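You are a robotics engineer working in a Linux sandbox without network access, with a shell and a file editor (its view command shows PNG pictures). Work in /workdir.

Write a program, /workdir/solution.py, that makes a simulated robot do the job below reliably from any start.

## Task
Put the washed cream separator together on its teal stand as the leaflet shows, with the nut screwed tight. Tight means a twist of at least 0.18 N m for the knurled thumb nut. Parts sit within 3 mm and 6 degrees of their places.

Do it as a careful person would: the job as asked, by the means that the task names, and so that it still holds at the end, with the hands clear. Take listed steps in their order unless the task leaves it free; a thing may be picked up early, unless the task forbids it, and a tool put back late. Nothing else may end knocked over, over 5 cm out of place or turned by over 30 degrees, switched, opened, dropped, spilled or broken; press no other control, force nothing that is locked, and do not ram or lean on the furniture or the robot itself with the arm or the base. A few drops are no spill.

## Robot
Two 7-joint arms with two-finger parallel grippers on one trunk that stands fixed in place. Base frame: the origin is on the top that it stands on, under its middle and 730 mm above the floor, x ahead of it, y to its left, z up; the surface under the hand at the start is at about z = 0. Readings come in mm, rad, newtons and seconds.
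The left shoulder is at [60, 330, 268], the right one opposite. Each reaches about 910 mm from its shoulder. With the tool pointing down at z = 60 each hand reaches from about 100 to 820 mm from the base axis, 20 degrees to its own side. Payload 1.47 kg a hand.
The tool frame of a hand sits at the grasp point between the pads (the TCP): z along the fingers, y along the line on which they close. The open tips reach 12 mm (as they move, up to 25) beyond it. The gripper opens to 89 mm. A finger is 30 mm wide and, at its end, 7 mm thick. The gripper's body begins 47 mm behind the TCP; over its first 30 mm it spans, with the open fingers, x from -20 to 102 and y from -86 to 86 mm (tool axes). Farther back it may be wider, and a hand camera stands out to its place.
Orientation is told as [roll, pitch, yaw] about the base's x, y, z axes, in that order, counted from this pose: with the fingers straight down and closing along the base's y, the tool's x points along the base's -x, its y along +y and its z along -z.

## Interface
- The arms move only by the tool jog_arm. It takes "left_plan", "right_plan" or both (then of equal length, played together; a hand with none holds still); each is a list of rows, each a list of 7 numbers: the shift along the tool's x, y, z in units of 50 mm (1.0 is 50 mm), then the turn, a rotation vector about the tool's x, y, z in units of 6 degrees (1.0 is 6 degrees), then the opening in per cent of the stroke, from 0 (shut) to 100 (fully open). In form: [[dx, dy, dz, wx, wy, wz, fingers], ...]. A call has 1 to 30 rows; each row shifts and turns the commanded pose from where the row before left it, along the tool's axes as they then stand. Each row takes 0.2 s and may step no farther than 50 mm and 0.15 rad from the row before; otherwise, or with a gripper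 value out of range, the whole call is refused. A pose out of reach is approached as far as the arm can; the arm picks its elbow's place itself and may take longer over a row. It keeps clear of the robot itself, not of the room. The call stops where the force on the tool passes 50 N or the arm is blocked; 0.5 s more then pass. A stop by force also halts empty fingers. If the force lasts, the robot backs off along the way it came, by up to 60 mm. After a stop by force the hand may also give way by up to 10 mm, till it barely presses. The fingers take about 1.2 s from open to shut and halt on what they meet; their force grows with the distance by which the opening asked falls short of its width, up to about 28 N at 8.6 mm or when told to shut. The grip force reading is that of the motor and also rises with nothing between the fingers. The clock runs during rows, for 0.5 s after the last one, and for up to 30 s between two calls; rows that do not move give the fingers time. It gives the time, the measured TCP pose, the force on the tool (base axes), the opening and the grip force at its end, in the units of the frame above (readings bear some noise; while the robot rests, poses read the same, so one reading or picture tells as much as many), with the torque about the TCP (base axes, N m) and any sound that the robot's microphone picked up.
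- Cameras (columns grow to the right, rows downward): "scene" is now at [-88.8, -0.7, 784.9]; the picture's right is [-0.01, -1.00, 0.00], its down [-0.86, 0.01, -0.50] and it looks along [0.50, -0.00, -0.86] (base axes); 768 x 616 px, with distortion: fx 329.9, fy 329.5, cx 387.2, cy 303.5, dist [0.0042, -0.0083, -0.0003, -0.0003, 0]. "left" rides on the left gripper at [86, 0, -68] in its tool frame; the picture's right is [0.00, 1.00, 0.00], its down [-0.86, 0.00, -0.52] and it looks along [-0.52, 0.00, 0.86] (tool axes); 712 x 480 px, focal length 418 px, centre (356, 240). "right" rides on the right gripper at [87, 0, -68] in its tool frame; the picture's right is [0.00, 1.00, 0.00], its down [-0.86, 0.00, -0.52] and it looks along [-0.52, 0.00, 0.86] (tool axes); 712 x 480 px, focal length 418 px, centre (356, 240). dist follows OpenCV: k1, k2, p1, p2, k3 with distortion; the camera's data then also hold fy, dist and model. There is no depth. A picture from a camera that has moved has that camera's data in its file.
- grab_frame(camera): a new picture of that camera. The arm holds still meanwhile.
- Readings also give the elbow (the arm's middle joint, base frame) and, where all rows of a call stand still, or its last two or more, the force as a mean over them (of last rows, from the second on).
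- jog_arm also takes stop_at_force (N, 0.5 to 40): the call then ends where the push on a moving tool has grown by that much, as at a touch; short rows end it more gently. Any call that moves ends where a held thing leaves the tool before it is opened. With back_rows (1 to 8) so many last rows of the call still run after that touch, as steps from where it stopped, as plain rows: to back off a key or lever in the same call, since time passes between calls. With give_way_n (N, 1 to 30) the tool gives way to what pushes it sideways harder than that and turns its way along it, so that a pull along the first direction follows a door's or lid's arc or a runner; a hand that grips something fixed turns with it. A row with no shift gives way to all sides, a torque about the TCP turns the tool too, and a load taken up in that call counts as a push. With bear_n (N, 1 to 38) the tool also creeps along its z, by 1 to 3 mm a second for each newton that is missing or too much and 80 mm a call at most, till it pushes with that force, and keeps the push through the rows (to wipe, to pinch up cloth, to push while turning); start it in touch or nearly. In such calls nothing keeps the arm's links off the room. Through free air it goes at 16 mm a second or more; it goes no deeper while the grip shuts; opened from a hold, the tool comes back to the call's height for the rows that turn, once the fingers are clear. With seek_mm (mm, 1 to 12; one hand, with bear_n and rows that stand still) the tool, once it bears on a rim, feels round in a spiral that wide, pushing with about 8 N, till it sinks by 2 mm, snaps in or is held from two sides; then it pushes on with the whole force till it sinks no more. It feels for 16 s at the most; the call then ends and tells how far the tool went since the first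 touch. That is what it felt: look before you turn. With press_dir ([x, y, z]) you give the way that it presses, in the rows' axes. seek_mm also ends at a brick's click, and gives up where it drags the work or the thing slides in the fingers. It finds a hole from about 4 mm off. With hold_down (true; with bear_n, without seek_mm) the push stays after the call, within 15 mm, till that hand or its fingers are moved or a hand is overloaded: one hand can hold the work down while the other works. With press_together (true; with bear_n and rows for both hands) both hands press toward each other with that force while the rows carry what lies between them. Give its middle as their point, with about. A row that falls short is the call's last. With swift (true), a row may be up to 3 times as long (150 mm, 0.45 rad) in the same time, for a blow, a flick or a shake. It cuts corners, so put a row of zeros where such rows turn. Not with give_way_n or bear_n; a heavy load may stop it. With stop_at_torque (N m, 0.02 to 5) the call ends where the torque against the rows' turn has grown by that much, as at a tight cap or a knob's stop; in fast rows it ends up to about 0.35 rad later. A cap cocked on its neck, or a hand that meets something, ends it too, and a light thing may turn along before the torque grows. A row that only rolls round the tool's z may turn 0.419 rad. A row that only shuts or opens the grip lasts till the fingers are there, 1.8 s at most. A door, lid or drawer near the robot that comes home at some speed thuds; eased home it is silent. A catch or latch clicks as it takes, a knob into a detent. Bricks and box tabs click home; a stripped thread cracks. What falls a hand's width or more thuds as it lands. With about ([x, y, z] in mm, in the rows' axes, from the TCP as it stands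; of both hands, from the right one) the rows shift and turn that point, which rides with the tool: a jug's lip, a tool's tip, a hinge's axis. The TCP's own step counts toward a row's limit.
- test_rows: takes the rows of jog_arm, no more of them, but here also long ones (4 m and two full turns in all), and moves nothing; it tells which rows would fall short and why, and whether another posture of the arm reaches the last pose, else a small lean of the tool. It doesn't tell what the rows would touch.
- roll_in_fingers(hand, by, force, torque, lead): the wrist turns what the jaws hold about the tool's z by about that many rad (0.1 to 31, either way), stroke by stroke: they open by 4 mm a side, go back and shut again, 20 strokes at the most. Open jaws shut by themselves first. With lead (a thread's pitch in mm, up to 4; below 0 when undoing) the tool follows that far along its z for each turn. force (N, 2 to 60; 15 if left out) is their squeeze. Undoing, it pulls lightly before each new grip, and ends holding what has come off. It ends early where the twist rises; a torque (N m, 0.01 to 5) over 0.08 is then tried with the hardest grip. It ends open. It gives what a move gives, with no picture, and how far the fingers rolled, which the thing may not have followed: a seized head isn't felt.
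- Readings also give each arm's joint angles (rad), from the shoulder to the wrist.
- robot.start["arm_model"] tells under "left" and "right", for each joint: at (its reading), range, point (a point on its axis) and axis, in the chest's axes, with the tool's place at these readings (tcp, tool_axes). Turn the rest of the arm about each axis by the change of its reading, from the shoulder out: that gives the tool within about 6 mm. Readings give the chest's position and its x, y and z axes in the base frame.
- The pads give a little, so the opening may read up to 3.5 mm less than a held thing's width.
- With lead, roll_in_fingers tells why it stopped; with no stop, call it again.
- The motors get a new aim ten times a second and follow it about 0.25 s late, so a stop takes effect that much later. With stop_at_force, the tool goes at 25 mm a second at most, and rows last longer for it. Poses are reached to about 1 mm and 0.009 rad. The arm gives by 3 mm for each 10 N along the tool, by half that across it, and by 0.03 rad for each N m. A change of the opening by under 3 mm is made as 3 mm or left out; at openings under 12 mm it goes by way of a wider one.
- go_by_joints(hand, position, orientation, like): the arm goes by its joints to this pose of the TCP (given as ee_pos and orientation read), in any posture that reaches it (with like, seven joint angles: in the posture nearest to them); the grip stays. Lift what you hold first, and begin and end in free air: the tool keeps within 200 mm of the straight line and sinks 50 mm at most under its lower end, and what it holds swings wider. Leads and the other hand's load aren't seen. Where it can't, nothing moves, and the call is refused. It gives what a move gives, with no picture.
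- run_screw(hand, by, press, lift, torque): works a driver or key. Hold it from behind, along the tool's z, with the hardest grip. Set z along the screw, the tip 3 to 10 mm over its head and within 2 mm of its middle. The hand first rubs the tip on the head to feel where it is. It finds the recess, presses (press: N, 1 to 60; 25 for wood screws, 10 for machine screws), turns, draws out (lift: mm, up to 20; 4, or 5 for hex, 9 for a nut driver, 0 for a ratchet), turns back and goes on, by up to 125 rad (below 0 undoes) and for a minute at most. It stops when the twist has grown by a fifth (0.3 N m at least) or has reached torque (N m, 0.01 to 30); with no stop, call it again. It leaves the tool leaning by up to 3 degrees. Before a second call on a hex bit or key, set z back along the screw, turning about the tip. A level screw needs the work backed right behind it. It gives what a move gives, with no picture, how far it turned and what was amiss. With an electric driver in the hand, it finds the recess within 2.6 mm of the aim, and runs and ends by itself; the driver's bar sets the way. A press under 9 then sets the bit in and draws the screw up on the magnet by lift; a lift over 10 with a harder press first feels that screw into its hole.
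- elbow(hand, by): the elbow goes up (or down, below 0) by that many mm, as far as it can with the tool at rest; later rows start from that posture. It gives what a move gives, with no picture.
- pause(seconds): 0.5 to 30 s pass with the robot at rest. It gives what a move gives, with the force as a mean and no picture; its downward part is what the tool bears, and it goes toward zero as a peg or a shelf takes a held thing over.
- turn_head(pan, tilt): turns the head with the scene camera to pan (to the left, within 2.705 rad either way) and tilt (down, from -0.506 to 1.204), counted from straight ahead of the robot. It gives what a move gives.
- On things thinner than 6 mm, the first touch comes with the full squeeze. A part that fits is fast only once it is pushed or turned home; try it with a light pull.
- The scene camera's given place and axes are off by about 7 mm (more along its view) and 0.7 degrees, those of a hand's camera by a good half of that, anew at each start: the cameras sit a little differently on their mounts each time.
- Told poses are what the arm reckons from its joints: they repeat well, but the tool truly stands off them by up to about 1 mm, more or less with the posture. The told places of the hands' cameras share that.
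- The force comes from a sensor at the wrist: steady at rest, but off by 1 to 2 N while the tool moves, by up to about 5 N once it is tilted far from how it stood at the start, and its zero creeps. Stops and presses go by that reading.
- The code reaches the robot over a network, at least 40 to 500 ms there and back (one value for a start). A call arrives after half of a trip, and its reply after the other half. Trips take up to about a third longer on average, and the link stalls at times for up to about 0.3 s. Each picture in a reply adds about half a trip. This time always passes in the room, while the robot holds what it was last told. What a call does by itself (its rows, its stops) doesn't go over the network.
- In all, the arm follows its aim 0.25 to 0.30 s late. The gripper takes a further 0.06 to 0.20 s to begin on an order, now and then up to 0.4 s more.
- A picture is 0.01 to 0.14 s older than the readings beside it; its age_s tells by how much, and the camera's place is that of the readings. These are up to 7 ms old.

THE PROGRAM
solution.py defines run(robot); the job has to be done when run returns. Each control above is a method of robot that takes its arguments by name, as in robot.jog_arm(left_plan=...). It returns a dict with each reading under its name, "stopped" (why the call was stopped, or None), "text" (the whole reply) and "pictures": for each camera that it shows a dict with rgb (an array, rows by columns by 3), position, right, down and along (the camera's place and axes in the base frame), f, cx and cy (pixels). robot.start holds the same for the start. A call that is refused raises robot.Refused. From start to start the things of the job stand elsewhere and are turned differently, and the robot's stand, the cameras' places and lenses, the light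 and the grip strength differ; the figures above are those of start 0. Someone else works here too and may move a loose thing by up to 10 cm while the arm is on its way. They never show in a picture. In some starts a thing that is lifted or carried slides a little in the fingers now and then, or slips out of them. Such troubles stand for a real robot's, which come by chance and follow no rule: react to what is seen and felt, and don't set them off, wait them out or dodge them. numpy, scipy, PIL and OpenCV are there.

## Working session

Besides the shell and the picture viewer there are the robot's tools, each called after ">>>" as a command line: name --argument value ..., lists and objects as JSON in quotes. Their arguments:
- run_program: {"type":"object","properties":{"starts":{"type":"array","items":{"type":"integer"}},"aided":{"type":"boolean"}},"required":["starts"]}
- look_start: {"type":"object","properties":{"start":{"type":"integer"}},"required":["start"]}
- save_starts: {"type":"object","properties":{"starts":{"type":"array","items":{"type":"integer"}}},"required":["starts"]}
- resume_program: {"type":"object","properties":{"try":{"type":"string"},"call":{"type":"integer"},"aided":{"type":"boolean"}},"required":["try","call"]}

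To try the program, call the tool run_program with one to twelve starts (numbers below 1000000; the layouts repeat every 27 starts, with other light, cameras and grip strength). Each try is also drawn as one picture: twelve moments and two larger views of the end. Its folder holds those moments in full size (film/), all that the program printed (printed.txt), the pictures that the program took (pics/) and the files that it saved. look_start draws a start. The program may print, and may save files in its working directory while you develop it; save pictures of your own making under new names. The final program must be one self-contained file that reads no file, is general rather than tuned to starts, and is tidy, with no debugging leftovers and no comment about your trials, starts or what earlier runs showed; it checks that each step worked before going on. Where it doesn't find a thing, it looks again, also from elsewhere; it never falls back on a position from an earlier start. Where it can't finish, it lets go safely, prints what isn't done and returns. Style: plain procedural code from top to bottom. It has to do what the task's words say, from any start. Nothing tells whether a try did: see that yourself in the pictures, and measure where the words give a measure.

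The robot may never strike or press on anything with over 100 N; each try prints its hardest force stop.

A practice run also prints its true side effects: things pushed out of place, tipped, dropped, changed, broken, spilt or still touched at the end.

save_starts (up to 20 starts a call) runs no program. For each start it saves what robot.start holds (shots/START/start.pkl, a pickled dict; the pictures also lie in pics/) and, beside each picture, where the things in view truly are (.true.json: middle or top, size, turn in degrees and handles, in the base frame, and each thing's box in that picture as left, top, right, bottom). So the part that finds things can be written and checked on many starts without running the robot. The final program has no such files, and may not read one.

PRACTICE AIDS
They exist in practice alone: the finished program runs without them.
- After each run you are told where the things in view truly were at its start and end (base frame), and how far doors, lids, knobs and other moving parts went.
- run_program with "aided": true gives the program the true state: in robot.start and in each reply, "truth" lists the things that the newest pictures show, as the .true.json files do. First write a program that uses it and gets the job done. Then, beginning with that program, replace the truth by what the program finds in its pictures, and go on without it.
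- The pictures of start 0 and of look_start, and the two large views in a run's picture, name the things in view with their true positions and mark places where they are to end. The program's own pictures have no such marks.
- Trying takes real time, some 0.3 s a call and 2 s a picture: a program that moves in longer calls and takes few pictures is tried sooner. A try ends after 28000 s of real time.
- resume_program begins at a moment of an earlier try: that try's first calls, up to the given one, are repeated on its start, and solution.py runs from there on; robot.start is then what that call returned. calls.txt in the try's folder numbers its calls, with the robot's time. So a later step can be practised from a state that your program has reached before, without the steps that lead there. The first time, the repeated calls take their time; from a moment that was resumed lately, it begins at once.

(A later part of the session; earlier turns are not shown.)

```bash
cd /workdir && cat src/a_head.py src/z_dev.py; tail -40 solution.py
```

```text
"""Puts the cream separator together on its stand, in the order of the leaflet.

Lengths are in mm and angles in degrees. A pose is a position and a matrix of axes; the pose of a
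part is that of the middle of its foot. A model is a list of (shape, height of its foot).
"""
from itertools import permutations, product

import cv2
import numpy as np
from scipy.optimize import least_squares
from scipy.spatial.transform import Rotation

UP = np.array([0.0, 0.0, 1.0])
FINGERS_DOWN = np.diag([-1.0, 1.0, -1.0])
BOARD = 12.0
LEVEL = (1.5, 1.5, 0, 0, 0, 0)

# Round shapes: half of the cross-section, as (radius, height).
PROFILES = {
    "stand": [(68, 2), (58, 65), (51.2, 71.6)],
    "collar": [(51.2, 71.6), (51.2, 89.7), (46.8, 89.2), (46.8, 71.4)],
    "spindle": [(32, 79), (32.2, 87.7), (23, 88), (23.1, 90.8), (5.9, 90.8), (5.9, 157), (5.2, 167), (0, 167)],
    "seal": [(29.5, 0), (29.5, 3), (25.3, 3), (25.3, 0)],
    "peg": [(23, -14), (23, 4.5), (0, 4.5)],
    "distributor": [(25, 0), (25, 3.2), (11.7, 13.2), (9.5, 15), (9.5, 45.5), (6.6, 46.4), (6.6, 0)],
    "disc": [(26, 0), (13.4, 13.3), (10.1, 13.3)],
    "parting disc": [(26, 0), (13.5, 13.6), (13.3, 27.2), (10.1, 28.3), (10.1, 12.7)],
    "hood": [(30.6, 0), (30.5, 36.1), (17.2, 49.8), (17.3, 65.2), (6.5, 65.2), (6.5, 57)],
    "nut": [(15, 0), (15, 12), (5.8, 12), (5.8, 0)],
    "skim pan": [(51.1, 6), (51.1, 57.8), (46.8, 57.2), (46.8, 33), (20.7, 58)],
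    "cream pan": [(51.1, 6), (51.1, 35.8), (46.8, 35.2), (46.8, 8), (20.6, 25.6)],
    "float chamber": [(51.1, 6), (51.1, 39.9), (46.8, 39.2), (46.8, 9), (3.7, 9)],
    "float": [(28, 2), (27.8, 14), (26, 16), (0, 16)],
    "tank": [(51, 6), (69.7, 27.5), (74.8, 81.2), (69.7, 81.2), (66.5, 30), (46.5, 9), (11, 9), (11, 28.1),
             (6.6, 26.8), (6.8, 8.8)],
    "tap": [(4.2, 0), (5.8, 20), (5.8, 81)],
    "tip": [(4.2, 0), (4.5, 4)],
    "holder": [(13, 0), (13, 23.7), (7.3, 23.7)],
}
# Square shapes: the middle, the half sizes and the pitch of each box.
BOXES = {
    "switch": [((0, -63.3, 30), (12.3, 2.2, 7), 0)],
    "rocker": [((-4.6, -68.2, 31), (4.2, 1.5, 4.5), 0)],
    "cross": [((0, 0, -7), (33, 3, 7), 0), ((0, 0, -7), (3, 33, 7), 0)],
    "skim spout": [((81, 0, 30), (30, 9, 1), 7), *[((81, side, 35), (30, 0.9, 6), 7) for side in (-9.8, 9.8)]],
    "cream spout": [((81, 0, 8), (30, 9, 1), 7), *[((81, side, 13), (30, 0.9, 6), 7) for side in (-9.8, 9.8)]],
    "handle": [((12, 0, 87), (19.8, 4.6, 6.8), 0)],
}
# Hues, as the shares of red, green and blue.
RED, BRASS, WOOD = (0.57, 0.24, 0.19), (0.51, 0.37, 0.12), (0.45, 0.335, 0.215)
TEAL, BLUE, YELLOW = (0.2, 0.4, 0.4), (0.21, 0.33, 0.46), (0.5, 0.39, 0.11)
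STEEL, IVORY = (0.343, 0.337, 0.32), (0.36, 0.345, 0.295)
HUES = {"stand": TEAL, "collar": IVORY, "spindle": STEEL, "switch": STEEL, "rocker": RED, "seal": RED, "peg": WOOD,
        "cross": WOOD, "distributor": IVORY, "disc": STEEL, "parting disc": BRASS, "hood": STEEL, "nut": BRASS,
        "skim pan": BLUE, "skim spout": BLUE, "cream pan": YELLOW, "cream spout": YELLOW,
        "float chamber": IVORY, "float": RED, "tank": IVORY, "tap": RED, "tip": RED, "handle": RED, "holder": WOOD}
STAND = [("stand", 0), ("collar", 0), ("spindle", 0)]
SWITCH = [("switch", 0), ("rocker", 0)]

# The leaflet's steps: each part, and the height of its foot over that of the stand.
STEPS = [("seal", 88), ("distributor", 91), *[("disc", 95.5 + 3 * k) for k in range(8)], ("parting disc", 119.5),
         ("hood", 91), ("nut", 156), ("skim pan", 84), ("cream pan", 136), ("float chamber", 166),
         ("float", 175), ("tank", 200), ("tap", 209)]
# What sticks out from a part, and its bearing in the leaflet, where the stand's switch is at -90.
POINTERS = {"skim pan": ("skim spout", 215), "cream pan": ("cream spout", -20), "tap": ("handle", 0)}
# For each part: the hand, the height at which it waits, and its grip: how far from the axis, how high,
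# the width there, and the opening with which the fingers come.
PARTS = {
    "seal": dict(hand="right", rest=26, out=25, high=7, width=9, wide=20),
    "distributor": dict(hand="right", rest=BOARD, out=0, high=33, width=19, wide=40),
    "disc": dict(hand="right", rest=29.8, out=0, high=-1, width=52, wide=66),
    "parting disc": dict(hand="right", rest=30, out=0, high=23, width=26, wide=44),
    "hood": dict(hand="right", rest=BOARD, out=0, high=59, width=34, wide=52),
    "nut": dict(hand="right", rest=BOARD, out=0, high=10, width=30, wide=48),
    "skim pan": dict(hand="left", rest=BOARD, out=47.7, high=57, width=6, wide=16),
    "cream pan": dict(hand="left", rest=BOARD, out=47.7, high=31, width=6, wide=16),
    "float chamber": dict(hand="left", rest=BOARD, out=47.7, high=33, width=6, wide=18),
    "float": dict(hand="left", rest=BOARD, out=0, high=11, width=56, wide=72),
    "tank": dict(hand="left", rest=BOARD, out=71, high=70, width=7, wide=22),
    "tap": dict(hand="left", rest=BOARD, out=12, high=89, width=10, wide=26),
}
# The bearings from the stand in which each hand looks for parts, round after round.
LOOKOUTS = {"right": [(-55, -25, 15), (-70, -40, -10, 30, 70), (-55, -25, 15)],
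            "left": [(75, 115, 150), (40, 95, 135, 175), (75, 115, 150)]}


# ================= DEV ONLY
import pickle as _pk, time as _tm, traceback as _tb, base64 as _b64
_NAMES={'seal':'seal','distributor':'distrib','disc':'cone disc','parting disc':'parting','hood':'hood','nut':'nut','skim pan':'skim','cream pan':'cream pan','float chamber':'chamber','float':'milk float','tank':'milk tank','tap':'stopper'}
_D={'t0':_tm.time(),'n':0,'pics':[],'lv':0}
def _f(x):
    if isinstance(x,tuple) and len(x)==2 and isinstance(x[1],np.ndarray) and x[1].shape==(3,3):
        t=tilt_of(x);return f"<{x[0][0]:.1f} {x[0][1]:.1f} {x[0][2]:.1f} t{min(t,180-t):.1f} y{bearing(x[1][:,0]*(1 if t<90 else -1)):.1f}>"
    if isinstance(x,dict):return 'V'
    if isinstance(x,np.ndarray):return str(x.round(2).tolist()) if x.size<8 else 'A'
    if isinstance(x,(list,tuple)):return '['+' '.join(_f(y) for y in x[:9])+']'
    if isinstance(x,(float,np.floating)):return f'{x:.2f}'
    return str(x)
def _log(k,*a):open('log.txt','a').write(f"{k} {_D['n']} "+' '.join(_f(x) for x in a)+'\n')
_command=command
def command(name,**kw):
    _D['n']+=1
    try:r=_command(name,**kw)
    except state['robot'].Refused as e:_log('!','REFUSED',name,str(e)[:150],kw.get('position'));raise
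    ex=[l[:260] for l in r['text'].split('\n') if l and not l.startswith(('left_','right_','chest','head','clock','left joints','right joints','stops so'))]
    ex=[e.replace('the force on the tool changed by as much as was asked','TOUCH').split('; the commanded')[0] for e in ex]
    h=kw.get('hand') or kw.get('camera') or ('left' if 'left_plan' in kw else 'right')
    if name=='grab_frame':
        T=r.get('truth',[]);nm=state['steps'][0][0] if state['steps'] else 'tap'
        _D['pics'].append(dict(n=_D['n'],cam=h,w=opening(h) if h!='scene' else 0,tool=tool_pose(h) if h!='scene' else None,truth=T,stack=list(state['stack']),name=nm,stand=state.get('stand'),mount={k:v.copy() for k,v in state['mount'].items()},by=[f.name for f in _tb.extract_stack() if f.name!='g'][-3]))
        _pk.dump(_D['pics'],open('pics.pkl','wb'))
        if h!='scene' and T:
            t=sorted([t for t in T if _NAMES[nm] in t['name']],key=lambda t:np.linalg.norm(tool_pose(h)[0]-t['centre']))[:1]+[t for t in T if 'stand' in t['name']]
            _log('=',*[f"{x['name'].split()[-1]} {[int(c) for c in x['centre']]} z{[int(c) for c in x['foot_top_z']]} t{x.get('tilt')} y{x['yaw']:.0f}" for x in t])
    elif name!='turn_head':
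        odd=[e for e in ex if 'TOUCH' not in e and name!='roll_in_fingers']
        _log('!' if odd else 't' if ex else 'm',name[:4],tool_pose(h),'w',opening(h),r[h+'_grasp_force'],'F',np.array(r[h+'_ft_force']),*[k for k in kw if k in('bear_n','seek_mm')],*ex)
    return r
def _wrap(n,k,show):
    fn=globals().get(n)
    if fn is None:return
    def g(*a,**kw):
        if n=='fit_part':
            _log('#',*a[1:],'clock',state['readings']['clock'],'wall',round(_tm.time()-_D['t0']),'cpu',round(_tm.process_time()));_pk.dump({k:v for k,v in state.items() if k not in('robot','readings')},open(f"state_{_D['n']}.pkl",'wb'))
        r=fn(*a,**kw);_log(k,n,*show(a,r));return r
    globals()[n]=g
_wrap('calibrate','*',lambda a,r:(state['mount'][a[0]],state['stand']))
for _n in('read_switch','spot_stand'):_wrap(_n,'*',lambda a,r:(state['stand'],))
_wrap('update_stand','s',lambda a,r:(r,state['stand'],likeness(a[0],state['stack'],state['stand'])[0]))
_wrap('identify','v',lambda a,r:[f'{n[:5]}:{s:.2f}@{p[0][0]:.0f},{p[0][1]:.0f},{p[0][2]:.0f}' for (n,p),s in zip(r,state['scores'])])
for _n in('close_look','take_hold','unpeg_seal','bring_over'):_wrap(_n,'*',lambda a,r:(r,))
_wrap('measure_hold','*',lambda a,r:(r,r and likeness(a[0],model_of(a[2]),chained(tool_pose(a[1]),r))[0]))
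_wrap('inspect','*',lambda a,r:(r and chained(inverse(seat_pose(*a[1:])),r),state.get('check')))
for _n in('reseat','put_back'):_wrap(_n,'!',lambda a,r:())
_wrap('fit_part','d',lambda a,r:())
_run=run
def run(robot):
    if 'arm_model' in robot.start and not _RESUME:_run(robot)
    else:
        state.update(_pk.loads(_b64.b64decode(_RESUME[1])));state.update(robot=robot,readings=dict(robot.start));_D['n']=_RESUME[0]
        state['aim']={h:tool_pose(h) for h in('left','right')}
        if _RESUME[2]:state['steps']=state['steps'][:_RESUME[2]]
        try:assemble()
        except LookupError as e:print(e)
    _log('#','END','left',len(state['steps']),'clock',state['readings']['clock'],'wall',round(_tm.time()-_D['t0']),'cpu',round(_tm.process_time()))
_RESUME=None
        _log('!' if odd else 't' if ex else 'm',name[:4],tool_pose(h),'w',opening(h),r[h+'_grasp_force'],'F',np.array(r[h+'_ft_force']),*[k for k in kw if k in('bear_n','seek_mm')],*ex)
    return r
def _wrap(n,k,show):
    fn=globals().get(n)
    if fn is None:return
    def g(*a,**kw):
        if n=='fit_part':
            _log('#',*a[1:],'clock',state['readings']['clock'],'wall',round(_tm.time()-_D['t0']),'cpu',round(_tm.process_time()));_pk.dump({k:v for k,v in state.items() if k not in('robot','readings')},open(f"state_{_D['n']}.pkl",'wb'))
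        r=fn(*a,**kw);_log(k,n,*show(a,r));return r
    globals()[n]=g
_wrap('calibrate','*',lambda a,r:(state['mount'][a[0]],state['stand']))
for _n in('read_switch','spot_stand'):_wrap(_n,'*',lambda a,r:(state['stand'],))
_wrap('update_stand','s',lambda a,r:(r,state['stand'],likeness(a[0],state['stack'],state['stand'])[0]))
_wrap('identify','v',lambda a,r:[f'{n[:5]}:{s:.2f}@{p[0][0]:.0f},{p[0][1]:.0f},{p[0][2]:.0f}' for (n,p),s in zip(r,state['scores'])])
for _n in('close_look','take_hold','unpeg_seal','bring_over'):_wrap(_n,'*',lambda a,r:(r,))
_wrap('measure_hold','*',lambda a,r:(r,r and likeness(a[0],model_of(a[2]),chained(tool_pose(a[1]),r))[0]))
_wrap('inspect','*',lambda a,r:(r and chained(inverse(seat_pose(*a[1:])),r),state.get('check')))
for _n in('reseat','put_back'):_wrap(_n,'!',lambda a,r:())
_wrap('fit_part','d',lambda a,r:())
_run=run
def run(robot):
    if 'arm_model' in robot.start and not _RESUME:_run(robot)
    else:
        state.update(_pk.loads(_b64.b64decode(_RESUME[1])));state.update(robot=robot,readings=dict(robot.start));_D['n']=_RESUME[0]
        state['aim']={h:tool_pose(h) for h in('left','right')}
        if _RESUME[2]:state['steps']=state['steps'][:_RESUME[2]]
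        try:assemble()
        except LookupError as e:print(e)
    _log('#','END','left',len(state['steps']),'clock',state['readings']['clock'],'wall',round(_tm.time()-_D['t0']),'cpu',round(_tm.process_time()))
_RESUME=None
_RESUME=(420,'gASVJA0AAAAAAAB9lCiMBGFybXOUfZQojARsZWZ0lH2UKIwCYXSUXZQoRz/VtCRfWtlqRz/IWcjJMg2ZRz/U2rn1WbPQRz/4Qu27Wd3CR7+u09hZyMkyRz/3HdGiHqNZR8ADx4lhPTG6ZYwFcmFuZ2WUXZQoXZQoR8AIb0SRKYiQR0AIb0SRKYiQZV2UKEfAADJW/8EV30dAAHnV5KODJ2VdlChHwAhvRJEpiJBHQAhvRJEpiJBlXZQoR7+qzu4PPLPlR0AJRbwBo24vZV2UKEfACG9EkSmIkEdACG9EkSmIkGVdlChHv/qHaews5GVHQAjagElme19lXZQoR8AIb0SRKYiQR0AIb0SRKYiQZWWMBXBvaW50lF2UKF2UKEdATgAAAAAAAEdAdKAAAAAAAEcAAAAAAAAAAGVdlChHQE4AAAAAAABHQHSgAAAAAABHAAAAAAAAAABlXZQoR0BcDMzMzMzNR0BzeZmZmZmaR0Bx/MzMzMzNZV2UKEdAYxZmZmZmZkdAcXgAAAAAAEdAcWTMzMzMzWVdlChHQHrjMzMzMzNHQFC5mZmZmZpHQHOBmZmZmZplXZQoR0B64zMzMzMzR0BQuZmZmZmaR0BzgZmZmZmaZV2UKEdAfp5mZmZmZkdAM+ZmZmZmZkdAauZmZmZmZmVljARheGlzlF2UKF2UKEcAAAAAAAAAAEcAAAAAAAAAAEe/8AAAAAAAAGVdlChHP9VK9PDYRNBHP+4tDlYEGJNHAAAAAAAAAABlXZQoR7/G0ojOcDr7Rz+wGjbi6xxDR7/vbItDlYEGZV2UKEc/45I6Kcd5p0c/6T6rNnoPkUe/rvnbItDlYGVdlChHv+jw2ETQE6lHP+OkP+XJHRVHP8ANG3F1jiJlXZQoRz/jy5I6Kcd6Rz/pJHRTjvNNR79KNuLrHEMtZV2UKEc/Kjbi6xxDLUc/Sjbi6xxDLUc/8AAAAAAAAGVljAZzbGlkZXOUXZQoiYmJiYmJiWWMA3RjcJRdlChHQH6eZmZmZmZHQDOzMzMzMzNHQFBZmZmZmZpljAl0b29sX2F4ZXOUXZQoXZQoR7/wAAAAAAAAR79iBbwBo24vRz8qNuLrHEMtZV2UKEe/YgW8AaNuL0c/8AAAAAAAAEe/Sjbi6xxDLWVdlChHvyo24uscQy1Hv0o24uscQy1Hv/AAAAAAAABlZXWMBXJpZ2h0lH2UKGgFXZQoRz/xDc2zfJmvR7/p4CIUJv5yR7/iYsunMt9QR0ABSBGx2SuAR7/aEi+tbLU1Rz/7GIj4YaYNR8AEZHRTjvNNZWgHXZQoXZQoR8AIb0SRKYiQR0AIb0SRKYiQZV2UKEfAADJW/8EV30dAAHnV5KODJ2VdlChHwAhvRJEpiJBHQAhvRJEpiJBlXZQoR7+qzu4PPLPlR0AJRbwBo24vZV2UKEfACG9EkSmIkEdACG9EkSmIkGVdlChHv/qHaews5GVHQAjagElme19lXZQoR8AIb0SRKYiQR0AIb0SRKYiQZWVoEF2UKF2UKEdATgAAAAAAAEfAdKAAAAAAAEcAAAAAAAAAAGVdlChHQE4AAAAAAABHwHSgAAAAAABHAAAAAAAAAABlXZQoR8BFQAAAAAAAR8CAHAAAAAAAR0BpTMzMzMzNZV2UKEfABmZmZmZmZkfAf2mZmZmZmkdAbUZmZmZmZmVdlChHQHIRmZmZmZpHwHVszMzMzM1HQHWkzMzMzM1lXZQoR0ByEZmZmZmaR8B1bMzMzMzNR0B1pMzMzMzNZV2UKEdAdgAAAAAAAEfAcsZmZmZmZkdAbyZmZmZmZmVlaBldlChdlChHAAAAAAAAAABHAAAAAAAAAABHP/AAAAAAAABlXZQoR7/sAaNuLrHERz/e9PDYRNAURwAAAAAAAAAAZV2UKEe/1mTC+De0oke/5EGJN0vGqEc/5hiTdLxqf2VdlChHv+Gy/sVtXPtHP+eBBiTdLxtHP9kojOcDr7hlXZQoRz/qVgQYk3S8Rz/hwo9cKPXDRz++7L+xW1c/ZV2UKEe/4eQlruYx+Uc/6of8uSOinEe/Kjbi6xxDLWVdlChHv1IFvAGjbi9Hv1BiTdLxqfxHv/AAAAAAAABlZWgiXZQoiYmJiYmJiWVoJF2UKEdAdfzMzMzMzUfAcsmZmZmZmkdAW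NmZmZmZmmVoJl2UKF2UKEe/8AAAAAAAAEe/Sjbi6xxDLUc/UgW8AaNuL2VdlChHv0o24uscQy1HP/AAAAAAAABHv1BiTdLxqfxlXZQoR79SBbwBo24vR79QYk3S8an8R7/wAAAAAAAAZWV1dYwEc2VlbpRdlIwDdGFwlIwWbnVtcHkuX2NvcmUubXVsdGlhcnJheZSMDF9yZWNvbnN0cnVjdJSTlIwFbnVtcHmUjAduZGFycmF5lJOUSwCFlEMBYpSHlFKUKEsBSwOFlGhSjAVkdHlwZZSTlIwCZjiUiYiHlFKUKEsDjAE8lE5OTkr/////Sv////9LAHSUYolDGGb1uIDBCnhAJL7WoPTGbEBrG5qfRgwoQJR0lGJoUWhUSwCFlGhWh5RSlChLAUsDSwOGlGheiUNIh0gaoqBy5r9OMX5JJ8PmP7X8pvH6e6a/pque28y45r/mY6Rs3X3mv2Fzukp8tqW/lb0CiIw/r79AllClGXtXP0oWh2O48O8/lHSUYoaUhpRhjAVzdGFja5RdlCiMBXN0YW5klEsAhpSMBmNvbGxhcpRLAIaUjAdzcGluZGxllEsAhpSMBHNlYWyUS1iGlIwLZGlzdHJpYnV0b3KUS1uGlIwEZGlzY5RHQFfgAAAAAACGlGh3R0BYoAAAAAAAhpRod0dAWWAAAAAAAIaUaHdHQFogAAAAAACGlGh3R0Ba4AAAAAAAhpRod0dAW6AAAAAAAIaUaHdHQFxgAAAAAACGlGh3R0BdIAAAAAAAhpSMDHBhcnRpbmcgZGlzY5RHQF3gAAAAAACGlIwEaG9vZJRLW4aUjANudXSUS5yGlIwIc2tpbSBwYW6US1SGlIwJY3JlYW0gcGFulEuIhpSMDWZsb2F0IGNoYW1iZXKUS6aGlIwFZmxvYXSUS6+GlIwEdGFua5RLyIaUZYwFc3RlcHOUXZRoTkvRhpRhjAdmaW5nZXJzlH2UKIwEbGVmdJRLZIwFcmlnaHSUS2R1jAVtb3VudJR9lCholWhRaFRLAIWUaFaHlFKUKEsBSwaFlGheiUMwlu9lRNrJAsBg0IET0BcSwIJ7nFvQwvu/0JZm6usUwr+W2uFAOADYv8KRqfPRYuU/lHSUYmiWaFFoVEsAhZRoVoeUUpQoSwFLBoWUaF6JQzDDmEy4STgEwOpemZ/InQ3AkdR6oSmHBECiymZfyubQvy9XGU1u+uS/RoXF4A7OvL+UdJRijAVzY2VuZZRoUWhUSwCFlGhWh5RSlChLAUsGhZRoXolDMAAAAAAAAAAAAAAAAAAAAAAAAAAAAAAAAAAAAAAAAAAAAAAAAAAAAAAAAAAAAAAAAJR0lGJ1jANhaW2UfZQoaJVoUWhUSwCFlGhWh5RSlChLAUsDhZRoXolDGNEFGZ4BEX5AHBn4U716X8DNzMzMzCR1QJR0lGJoUWhUSwCFlGhWh5RSlChLAUsDSwOGlGheiUNIkq24xvuN5D9PQAvzkIbovwAAAAAAAAAAT0AL85CG6L+SrbjG+43kvwAAAAAAAAAAAAAAAAAAAAAAAAAAAAAAAAAAAAAAAPC/lHSUYoaUaJZoUWhUSwCFlGhWh5RSlChLAUsDhZRoXolDGGZmZmZmfntAmpmZmZmhdMAAAAAAAMB3QJR0lGJoUWhUSwCFlGhWh5RSlChLAUsDSwOGlGheiUNIAAAAAAAA8D8HXBQzJqahvAAAAAAAAAAAB1wUMyamobwAAAAAAADwvwAAAAAAAAAAAAAAAAAAAAAAAAAAAAAAAAAAAAAAAPC/lHSUYoaUdWhtaFFoVEsAhZRoVoeUUpQoSwFLA4WUaF6JQxiQyiH9hkJ8QIAkhl5u21bAAAAAAAAAKECUdJRiaFFoVEsAhZRoVoeUUpQoSwFLA0sDhpRoXolDSMDtipOlhea/z7HuOHe75r8AAAAAAAAAAM+x7jh3u+Y/wO2Kk6WF5r8AAAAAAAAAAAAAAAAAAAAAAAAAAAAAAAD////////vP5R0lGKGlIwGc2NvcmVzlF2UaE+MBnNjYWxhcpSTlGheQwh0BNzwz+XkP5SGlFKUYYwFZm91bmSUXZRo22iOaFFoVEsAhZRoVoeUUpQoSwFLA4WUaF6JQxjykORXQfRkQBt8HmGNOGNAAAAAAAAAKECUdJRiaFFoVEsAhZRoVoeUUpQoSwFLA0sDhpRoXolDSAAAAAAAAPA/AAAAAAAAAAAAAAAAAAAAAAAAAAAAAAAAAAAAAAAA8D8AAAAAAAAAAAAAAAAAAAAAAAAAAAAAAAAAAAAAAADwP5R0lGKGlIeUYYwFY2hlY2uUaNhoXkMIm3Lls5Bq4j+UhpRSlHUu',0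)

def assemble():
    h,n,z="left","tap",209
    install(h,n,z);p=inspect(h,n,z)
    global TAPWAY
    for TAPWAY in[(-2.2,1.3)]*3+[(-2.5,2.2)]*3:
        reseat(h,n,z,p);p=inspect(h,n,z)
    command("pause",seconds=30);inspect(h,n,z)
```

>>> resume_program --try "036_start12" --call 420 --aided true

```text
start 12: the program crashed; ended at 959 s after 12 calls; force stops 0; side effects: sp tap is still touched; picture: runs/037_start12/film.png
truly, at the start (base frame, mm): separator stand middle [452.0, -91.0, 96.0], turned 135.0 degrees; rubber bowl seal middle [664.0, -93.0, 28.0], turned 135.0 degrees; milk distributor middle [726.0, -155.0, 35.0], turned 135.0 degrees; cone disc middle [787.0, -218.0, 36.0], turned 135.0 degrees; cone disc middle [849.0, -281.0, 36.0], turned 135.0 degrees; cone disc middle [589.0, -166.0, 36.0], turned 135.0 degrees; cone disc middle [651.0, -229.0, 36.0], turned 135.0 degrees; cone disc middle [713.0, -292.0, 36.0], turned 135.0 degrees; cone disc middle [514.0, -240.0, 36.0], turned 135.0 degrees; cone disc middle [576.0, -303.0, 36.0], turned 135.0 degrees; cone disc middle [638.0, -365.0, 36.0], turned 135.0 degrees; brass parting disc middle [700.0, -428.0, 44.0], turned 135.0 degrees; bowl hood middle [774.0, -354.0, 45.0], turned 135.0 degrees; skim milk pan middle [283.0, 2.0, 41.0], turned -45.0 degrees; cream pan middle [399.0, 98.0, 30.0], turned -25.0 degrees; float chamber middle [285.0, 292.0, 32.0], turned 135.0 degrees
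truly, at the end (base frame, mm): separator stand middle [452.0, -91.0, 96.0], turned 135.0 degrees; skim milk pan middle [481.0, -99.0, 125.0], turned -14.0 degrees; cream pan middle [440.0, -65.0, 166.0], turned 115.0 degrees; float chamber middle [452.0, -92.0, 198.0], turned 133.0 degrees; milk tank middle [451.0, -92.0, 253.0], turned 129.0 degrees; tank stopper middle [444.0, -83.0, 304.0], turned 135.0 degrees; separator leaflet middle [369.0, -503.0, 133.0], turned 145.0 degrees; separator board middle [484.0, -59.0, 24.0], turned 135.0 degrees
Traceback (most recent call last):
  File "solution.py", line 1117, in run
    try:assemble()
        ~~~~~~~~^^
  File "solution.py", line 1125, in assemble
    install(h,n,z);p=inspect(h,n,z)
    ~~~~~~~^^^^^^^
  File "solution.py", line 1001, in install
    if put(hand, name, height, hold):
       ~~~^^^^^^^^^^^^^^^^^^^^^^^^^^
  File "solution.py", line 900, in put_on
    down = lower(hand, name, height, bring_over(hand, name, height, hold)) or not holds(hand, name)
                                     ~~~~~~~~~~^^^^^^^^^^^^^^^^^^^^^^^^^^
  File "solution.py", line 1099, in g
    r=fn(*a,**kw);_log(k,n,*show(a,r));return r
  File "solution.py", line 872, in bring_over
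    update_stand(view, 8, SLACK[hand])
                          ^^^^^
NameError: name 'SLACK' is not defined
```

```bash
cd /workdir && cat src/b_geometry.py src/c_vision.py
```

```text
state = {}


# ---------------------------------------------------------------- geometry

def unit(vectors):
    return vectors / (np.linalg.norm(vectors, axis=-1, keepdims=True) + 1e-12)


def toward(angle):
    """The level direction with this bearing."""
    angle = np.radians(angle)
    return np.stack([np.cos(angle), np.sin(angle), 0 * angle], -1)


def bearing(vector):
    return np.degrees(np.arctan2(vector[1], vector[0]))


def wrapped(angle):
    return (angle + 180) % 360 - 180


def apart(first, second):
    """The level distance between two points."""
    return np.hypot(first[0] - second[0], first[1] - second[1])


def at_height(point, height):
    return np.array([point[0], point[1], height], float)


def turn(vector):
    return cv2.Rodrigues(np.radians(np.array(vector, float)))[0]


def leaning(direction, angle):
    """The turn that tips an upright thing toward a bearing."""
    return turn(angle * toward(direction + 90))


def tilt_of(pose):
    return np.degrees(np.arccos(np.clip(pose[1][2, 2], -1, 1)))


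def pointing_down(yaw):
    return turn(yaw * UP) @ FINGERS_DOWN


def placed(pose, points):
    return pose[0] + points @ pose[1].T


def chained(first, second):
    return placed(first, second[0]), first[1] @ second[1]


def inverse(pose):
    return -pose[0] @ pose[1], pose[1].T


def nudged(pose, change, pivot=None):
    """The pose, shifted along and turned about its own axes, or those of a pivot."""
    pivot = pivot or pose
    return chained(chained(pivot, (np.array(change[:3], float), turn(change[3:]))), chained(inverse(pivot), pose))


def finger_reach(width):
    """How far the fingertips stand beyond the TCP at this opening."""
    return np.sqrt(55 ** 2 - (width / 2 - 9) ** 2) - 30


# ---------------------------------------------------------------- pictures

def make_view(camera, picture):
    """Prepares a picture: its smoothed colours, their hues and the directions of its edges."""
    rgb = cv2.GaussianBlur(np.asarray(picture["rgb"], np.float32), (0, 0), 0.8)
    shade = np.log(rgb + 25)
    slope = (cv2.Sobel(shade, -1, 1, 0) + 1j * cv2.Sobel(shade, -1, 0, 1)) / 8
    axes = Rotation.from_matrix([picture["right"], picture["down"], picture["along"]]).as_matrix().T
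    return {"camera": camera, "pose": (np.array(picture["position"], float), axes), "rgb": rgb,
            "focal": picture["f"], "centre": picture["cx"] - 0.5 + 1j * (picture["cy"] - 0.5),
            "edges": (slope ** 2).sum(2) / ((abs(slope) ** 2).sum(2) + 0.0012),
            "hues": (rgb + 2) / (rgb + 2).sum(2, keepdims=True), "glare": rgb.max(2) > 245,
            "free": np.pad(np.full(np.subtract(rgb.shape[:2], 6), 2000, np.float32), 3)}


def camera_pose(view, change=0.0):
    return nudged(view["pose"], state["mount"][view["camera"]] + change)


def project(view, points, change=0.0):
    """The pixels of points, as complex numbers: column + i row."""
    eye, axes = camera_pose(view, change)
    local = (points - eye) @ axes
    return (local[..., 0] + 1j * local[..., 1]) / np.maximum(local[..., 2], 1) * view["focal"] + view["centre"]


def depth(view, points):
    eye, axes = camera_pose(view)
    return points @ axes[:, 2] - eye @ axes[:, 2]


def covered(view, corners):
    """The view without all that lies behind the body with these corners."""
    pixels = project(view, corners)
    hull = cv2.convexHull(np.int32(np.c_[pixels.real, pixels.imag]))
    body = cv2.fillConvexPoly(np.full_like(view["free"], 2000), hull, float(depth(view, corners).mean()))
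    return {**view, "free": np.minimum(view["free"], body)}


def without_fingers(view, tool, width):
    tip, pad = finger_reach(width), width / 2
    for side in (-1, 1):
        for inner, outer, front, back in ((-1, 14, 1, -38), (-6, 38, -36, -65)):
            corners = product((-16, 16), (side * (pad + inner), side * (pad + outer)), (tip + front, tip + back))
            view = covered(view, placed(tool, np.array(list(corners))))
    return view


def look(camera):
    view = make_view(camera, command("grab_frame", camera=camera)["pictures"][camera])
    return view if camera == "scene" else without_fingers(view, tool_pose(camera), opening(camera))


def pixels_of(view, points):
    """The rows and columns of points, and which of them are in the picture and not covered."""
    pixels, (rows, columns) = project(view, points) + 0.5 + 0.5j, view["free"].shape
    index = np.clip(pixels.imag, 0, rows - 1).astype(int), np.clip(pixels.real, 0, columns - 1).astype(int)
    return index, abs(depth(view, points)) < view["free"][index]


# ---------------------------------------------------------------- what a model looks like

def walls_of(model):
    """The straight pieces of the cross-sections, each as two radii and heights."""
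    walls = [(r0, h0 + foot, r1, h1 + foot) for shape, foot in model if shape in PROFILES
             for (r0, h0), (r1, h1) in zip(PROFILES[shape], PROFILES[shape][1:])]
    return np.array(walls, float).reshape(-1, 4)


def corners_of(walls):
    """The ends of walls, but for those where one runs smoothly into the next."""
    slopes = unit(walls[:, 2:] - walls[:, :2])
    smooth = (walls[1:, :2] == walls[:-1, 2:]).all(1) & ((slopes[1:] * slopes[:-1]).sum(1) > 0.99)
    return sorted(set(map(tuple, walls.reshape(-1, 2))) - set(map(tuple, walls[1:][smooth, :2])))


def radius_of(model):
    return walls_of(model)[:, ::2].max()


def rims(model):
    """Points on all circles of a model."""
    return np.vstack([radius * toward(np.arange(0, 360, 15)) + height * UP
                      for radius, height in walls_of(model).reshape(-1, 2)])


def boxes_of(model):
    """The boxes of a model, each as its middle and its three half sides."""
    return [(middle + foot * UP, (turn((0, pitch, 0)) * halves).T)
            for shape, foot in model for middle, halves, pitch in BOXES.get(shape, [])]


def faces_of(model, eye):
    """The faces of the boxes that are turned to the eye, each as its middle and two half sides."""
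    return [(middle + side * out, first, second) for middle, sides in boxes_of(model)
            for (out, first, second), side in product(permutations(sides), (-1, 1))
            if side * out @ (eye - middle - side * out) > 0]


def unhidden(model, points, eye):
    """Tells which points a model leaves in view of the eye."""
    r0, h0, r1, h1 = walls_of(model).T[..., None]
    h1 = h1 + 0.01 * (h1 == h0)
    flare = (r1 - r0) / (h1 - h0)
    (x, y, z), (dx, dy, dz) = points.T, unit(eye - points).T
    radius = r0 + flare * (z - h0)
    a = dx ** 2 + dy ** 2 - (flare * dz) ** 2 + 1e-12
    b = x * dx + y * dy - radius * flare * dz
    square = b ** 2 - a * (x ** 2 + y ** 2 - radius ** 2)
    seen = np.ones(len(points), bool)
    for sign in (-1, 1):
        way = (sign * np.sqrt(abs(square)) - b) / a
        height = z + way * dz
        seen &= ~((square > 0) & (way > 0.8) & ((height - h0) * (height - h1) <= 0)).any(0)
    for middle, sides in boxes_of(model):
        start, ray = np.array([points - middle, unit(eye - points)]) @ np.linalg.inv(sides)
        enters, leaves = np.sort([(side - start) / (ray + 1e-12) for side in (-1, 1)], axis=0)
        seen &= leaves.min(1) < np.maximum(enters.max(1), 0.8)
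    return seen


def outline(model, eye, spacing, among):
    """Points on the edges that a model shows to the eye, and the directions of the edges there."""
    walls, points, tangents = walls_of(model), [], []
    for radius, height in corners_of(walls):
        angles = np.linspace(0, 360, int(30 * radius ** 0.5 / spacing), endpoint=False)
        points.append(radius * toward(angles) + height * UP)
        tangents.append(toward(angles + 90))
    lines = [(centre + side * first - second, centre + side * first + second)
             for centre, first, second in faces_of(model, eye) for side in (-1, 1)]
    for r0, h0, r1, h1 in walls[walls[:, 1] != walls[:, 3]]:
        cosine = (r0 + (r1 - r0) * (eye[2] - h0) / (h1 - h0)) / (np.hypot(*eye[:2]) + 1e-6)
        for side in (-1, 1) if abs(cosine) < 1 else ():
            flank = toward(bearing(eye) + side * np.degrees(np.arccos(cosine)))
            lines.append((r0 * flank + h0 * UP, r1 * flank + h1 * UP))
    for first, last in lines:
        count = int(np.linalg.norm(last - first) / spacing)
        points.append(np.linspace(first, last, count + 2)[1:-1])
        tangents.append(np.tile(unit(last - first), (count, 1)))
    points, tangents = np.vstack(points), np.vstack(tangents)
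    seen = unhidden([*model, *among], points, eye)
    return points[seen], tangents[seen]


def skin(model, eye, among):
    """Points on the faces that a model shows to the eye, and their hues."""
    points, hues = [], []
    for piece in model:
        for r0, h0, r1, h1 in walls_of([piece]):
            count = int(np.sqrt(np.hypot(r1 - r0, h1 - h0) * (r0 + r1)) / 2) + 3
            points += list((r0 + r1) / 2 * toward(np.arange(count) * 360 / count) + (h0 + h1) / 2 * UP)
        points += [centre + share * first for centre, first, _ in faces_of([piece], eye) for share in (-0.6, 0.6)]
        hues += [HUES[piece[0]]] * (len(points) - len(hues))
    seen = unhidden([*model, *among], np.array(points), eye)
    return np.array(points)[seen], np.array(hues)[seen]


# ---------------------------------------------------------------- matching models to pictures

def likeness(view, model, pose, shifts=np.zeros((1, 3)), among=()):
    """How well hues and edges agree with the model, from 0 to 1, for each shift of its pose."""
    eye = placed(inverse(pose), camera_pose(view)[0])
    points, hues = skin(model, eye, among)
    index, seen = pixels_of(view, placed(pose, points) + shifts[:, None])
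    seen &= ~view["glare"][index]
    miss = np.linalg.norm(view["hues"][index] - hues, axis=2) / (0.07 + 0.2 * np.linalg.norm(hues - 1 / 3, axis=1))
    scores = (seen / (1 + miss ** 4)).sum(1) / np.maximum(seen.sum(1), 1)
    scores[scores < 0.25] = 0
    if scores.any():
        points, tangents = outline(model, eye, 4, among)
        index, seen = pixels_of(view, placed(pose, points) + shifts[scores > 0, None])
        agreement = (view["edges"][index] * edge_normals(view, pose, points, tangents).conj() ** 2).real
        scores[scores > 0] *= (agreement * seen).sum(1) / np.maximum(seen.sum(1), 0.6 * len(points) + 1)
    return scores


def edge_normals(view, pose, points, tangents):
    along = project(view, placed(pose, points + 0.1 * tangents)) - project(view, placed(pose, points))
    return 1j * along / (abs(along) + 1e-9)


def grid(step, *reaches):
    """Shifts in steps, up to so far either way along x, y and z."""
    return np.array(list(product(*[np.arange(-reach, reach + step / 2, step) for reach in reaches])), float)


def best_match(views, model, poses, shifts=np.zeros((1, 3)), among=()):
    """The likeness and the pose of the best among all shifts of these poses."""
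    scores = np.mean([[likeness(view, model, pose, shifts, among) for pose in poses] for view in views], 0)
    which, shift = np.unravel_index(scores.argmax(), scores.shape)
    return scores.max(), (poses[which][0] + shifts[shift], poses[which][1])


def paired_edges(view, model, pose, width, change, among):
    """Pairs points of the outline with edges of the picture within so many pixels."""
    points, tangents = outline(model, placed(inverse(pose), camera_pose(view, change)[0]), 2, among)
    normals = edge_normals(view, pose, points, tangents)
    offsets = np.arange(-width, width + 0.1, 0.2)
    across = project(view, placed(pose, points), change)[:, None] + normals[:, None] * offsets
    before, after = [cv2.remap(view["rgb"], np.float32(side.real), np.float32(side.imag), cv2.INTER_CUBIC)
                     for side in (across - 0.6 * normals[:, None], across + 0.6 * normals[:, None])]
    contrast = np.linalg.norm(after - before, axis=2)
    peaks = contrast[:, 1:-1] * (contrast[:, 1:-1] >= np.maximum(contrast[:, :-2], contrast[:, 2:]))
    best, each = (np.sqrt(peaks) * np.exp(-(offsets[1:-1] / width) ** 2)).argmax(1), np.arange(len(points))
    good = pixels_of(view, placed(pose, points))[1] & (peaks[each, best] > 5)
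    return points[good], normals[good], across[each, best + 1][good]


def refined(views, model, pose, spread, mount_spread=(0,) * 6, widths=(5, 3, 2, 2), among=(), pivot=None):
    """Fits a model to the edges in the views.

    The spreads tell how far its pose and the camera's mount may be off, along and about their axes.
    """
    spreads, values = np.array([*spread, *mount_spread], float), np.zeros(12)
    free = np.flatnonzero(spreads)

    def misses(trial, pairs):
        return np.concatenate([
            ((project(view, placed(nudged(pose, trial[:6], pivot), points), trial[6:]) - pixels) * normals.conj()).real
            for view, (points, normals, pixels) in zip(views, pairs)])

    for width in widths:
        pairs = [paired_edges(view, model, nudged(pose, values[:6], pivot), width, values[6:], among)
                 for view in views]
        miss, prior, step = misses(values, pairs), 2 / spreads[free] ** 2, np.zeros(len(free))
        slopes = np.array([misses(trial, pairs) - miss for trial in values + 0.01 * np.eye(12)[free]]) / 0.01
        for _ in range(15):
            weighted = slopes / (1 + ((miss + step @ slopes) * 5 / width) ** 2)
            step = -np.linalg.solve(weighted @ slopes.T + np.diag(prior), weighted @ miss + prior * values[free])
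        values[free] += step
    state["mount"][views[0]["camera"]] += values[6:]
    return nudged(pose, values[:6], pivot)


def plainest(view, model, poses, among=()):
    """The likeness and the pose of the first of these poses, unless a later one is clearly more alike."""
    scores = np.array([likeness(view, model, pose, among=among)[0] for pose in poses])
    best = np.argmax(scores - 0.08 * np.arange(len(poses)))
    return scores[best], poses[best]


def sightings(views, model, height, middle, reach, step):
    """The places around a middle where an upright model seems to stand, as (likeness, pose), the best first."""
    found, shifts = [], grid(step, 15 * step, 15 * step, 0)
    tiles = at_height(middle, height) + grid(30 * step, reach, reach, 0)
    for view in views:
        near = pixels_of(view, tiles[:, None] + shifts[::30])[1].any(1)
        found += [best_match([view], model, [(tile, np.eye(3))], shifts)
                  for tile in tiles[near] if apart(tile, middle) <= reach]
    found.sort(key=lambda entry: -entry[0])
    found, size = [entry for entry in found if entry[0] > 0.2], radius_of(model)
    return [(score, pose) for rank, (score, pose) in enumerate(found)
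            if all(apart(pose[0], other[0]) > 1.5 * size for _, other in found[:rank])]
```

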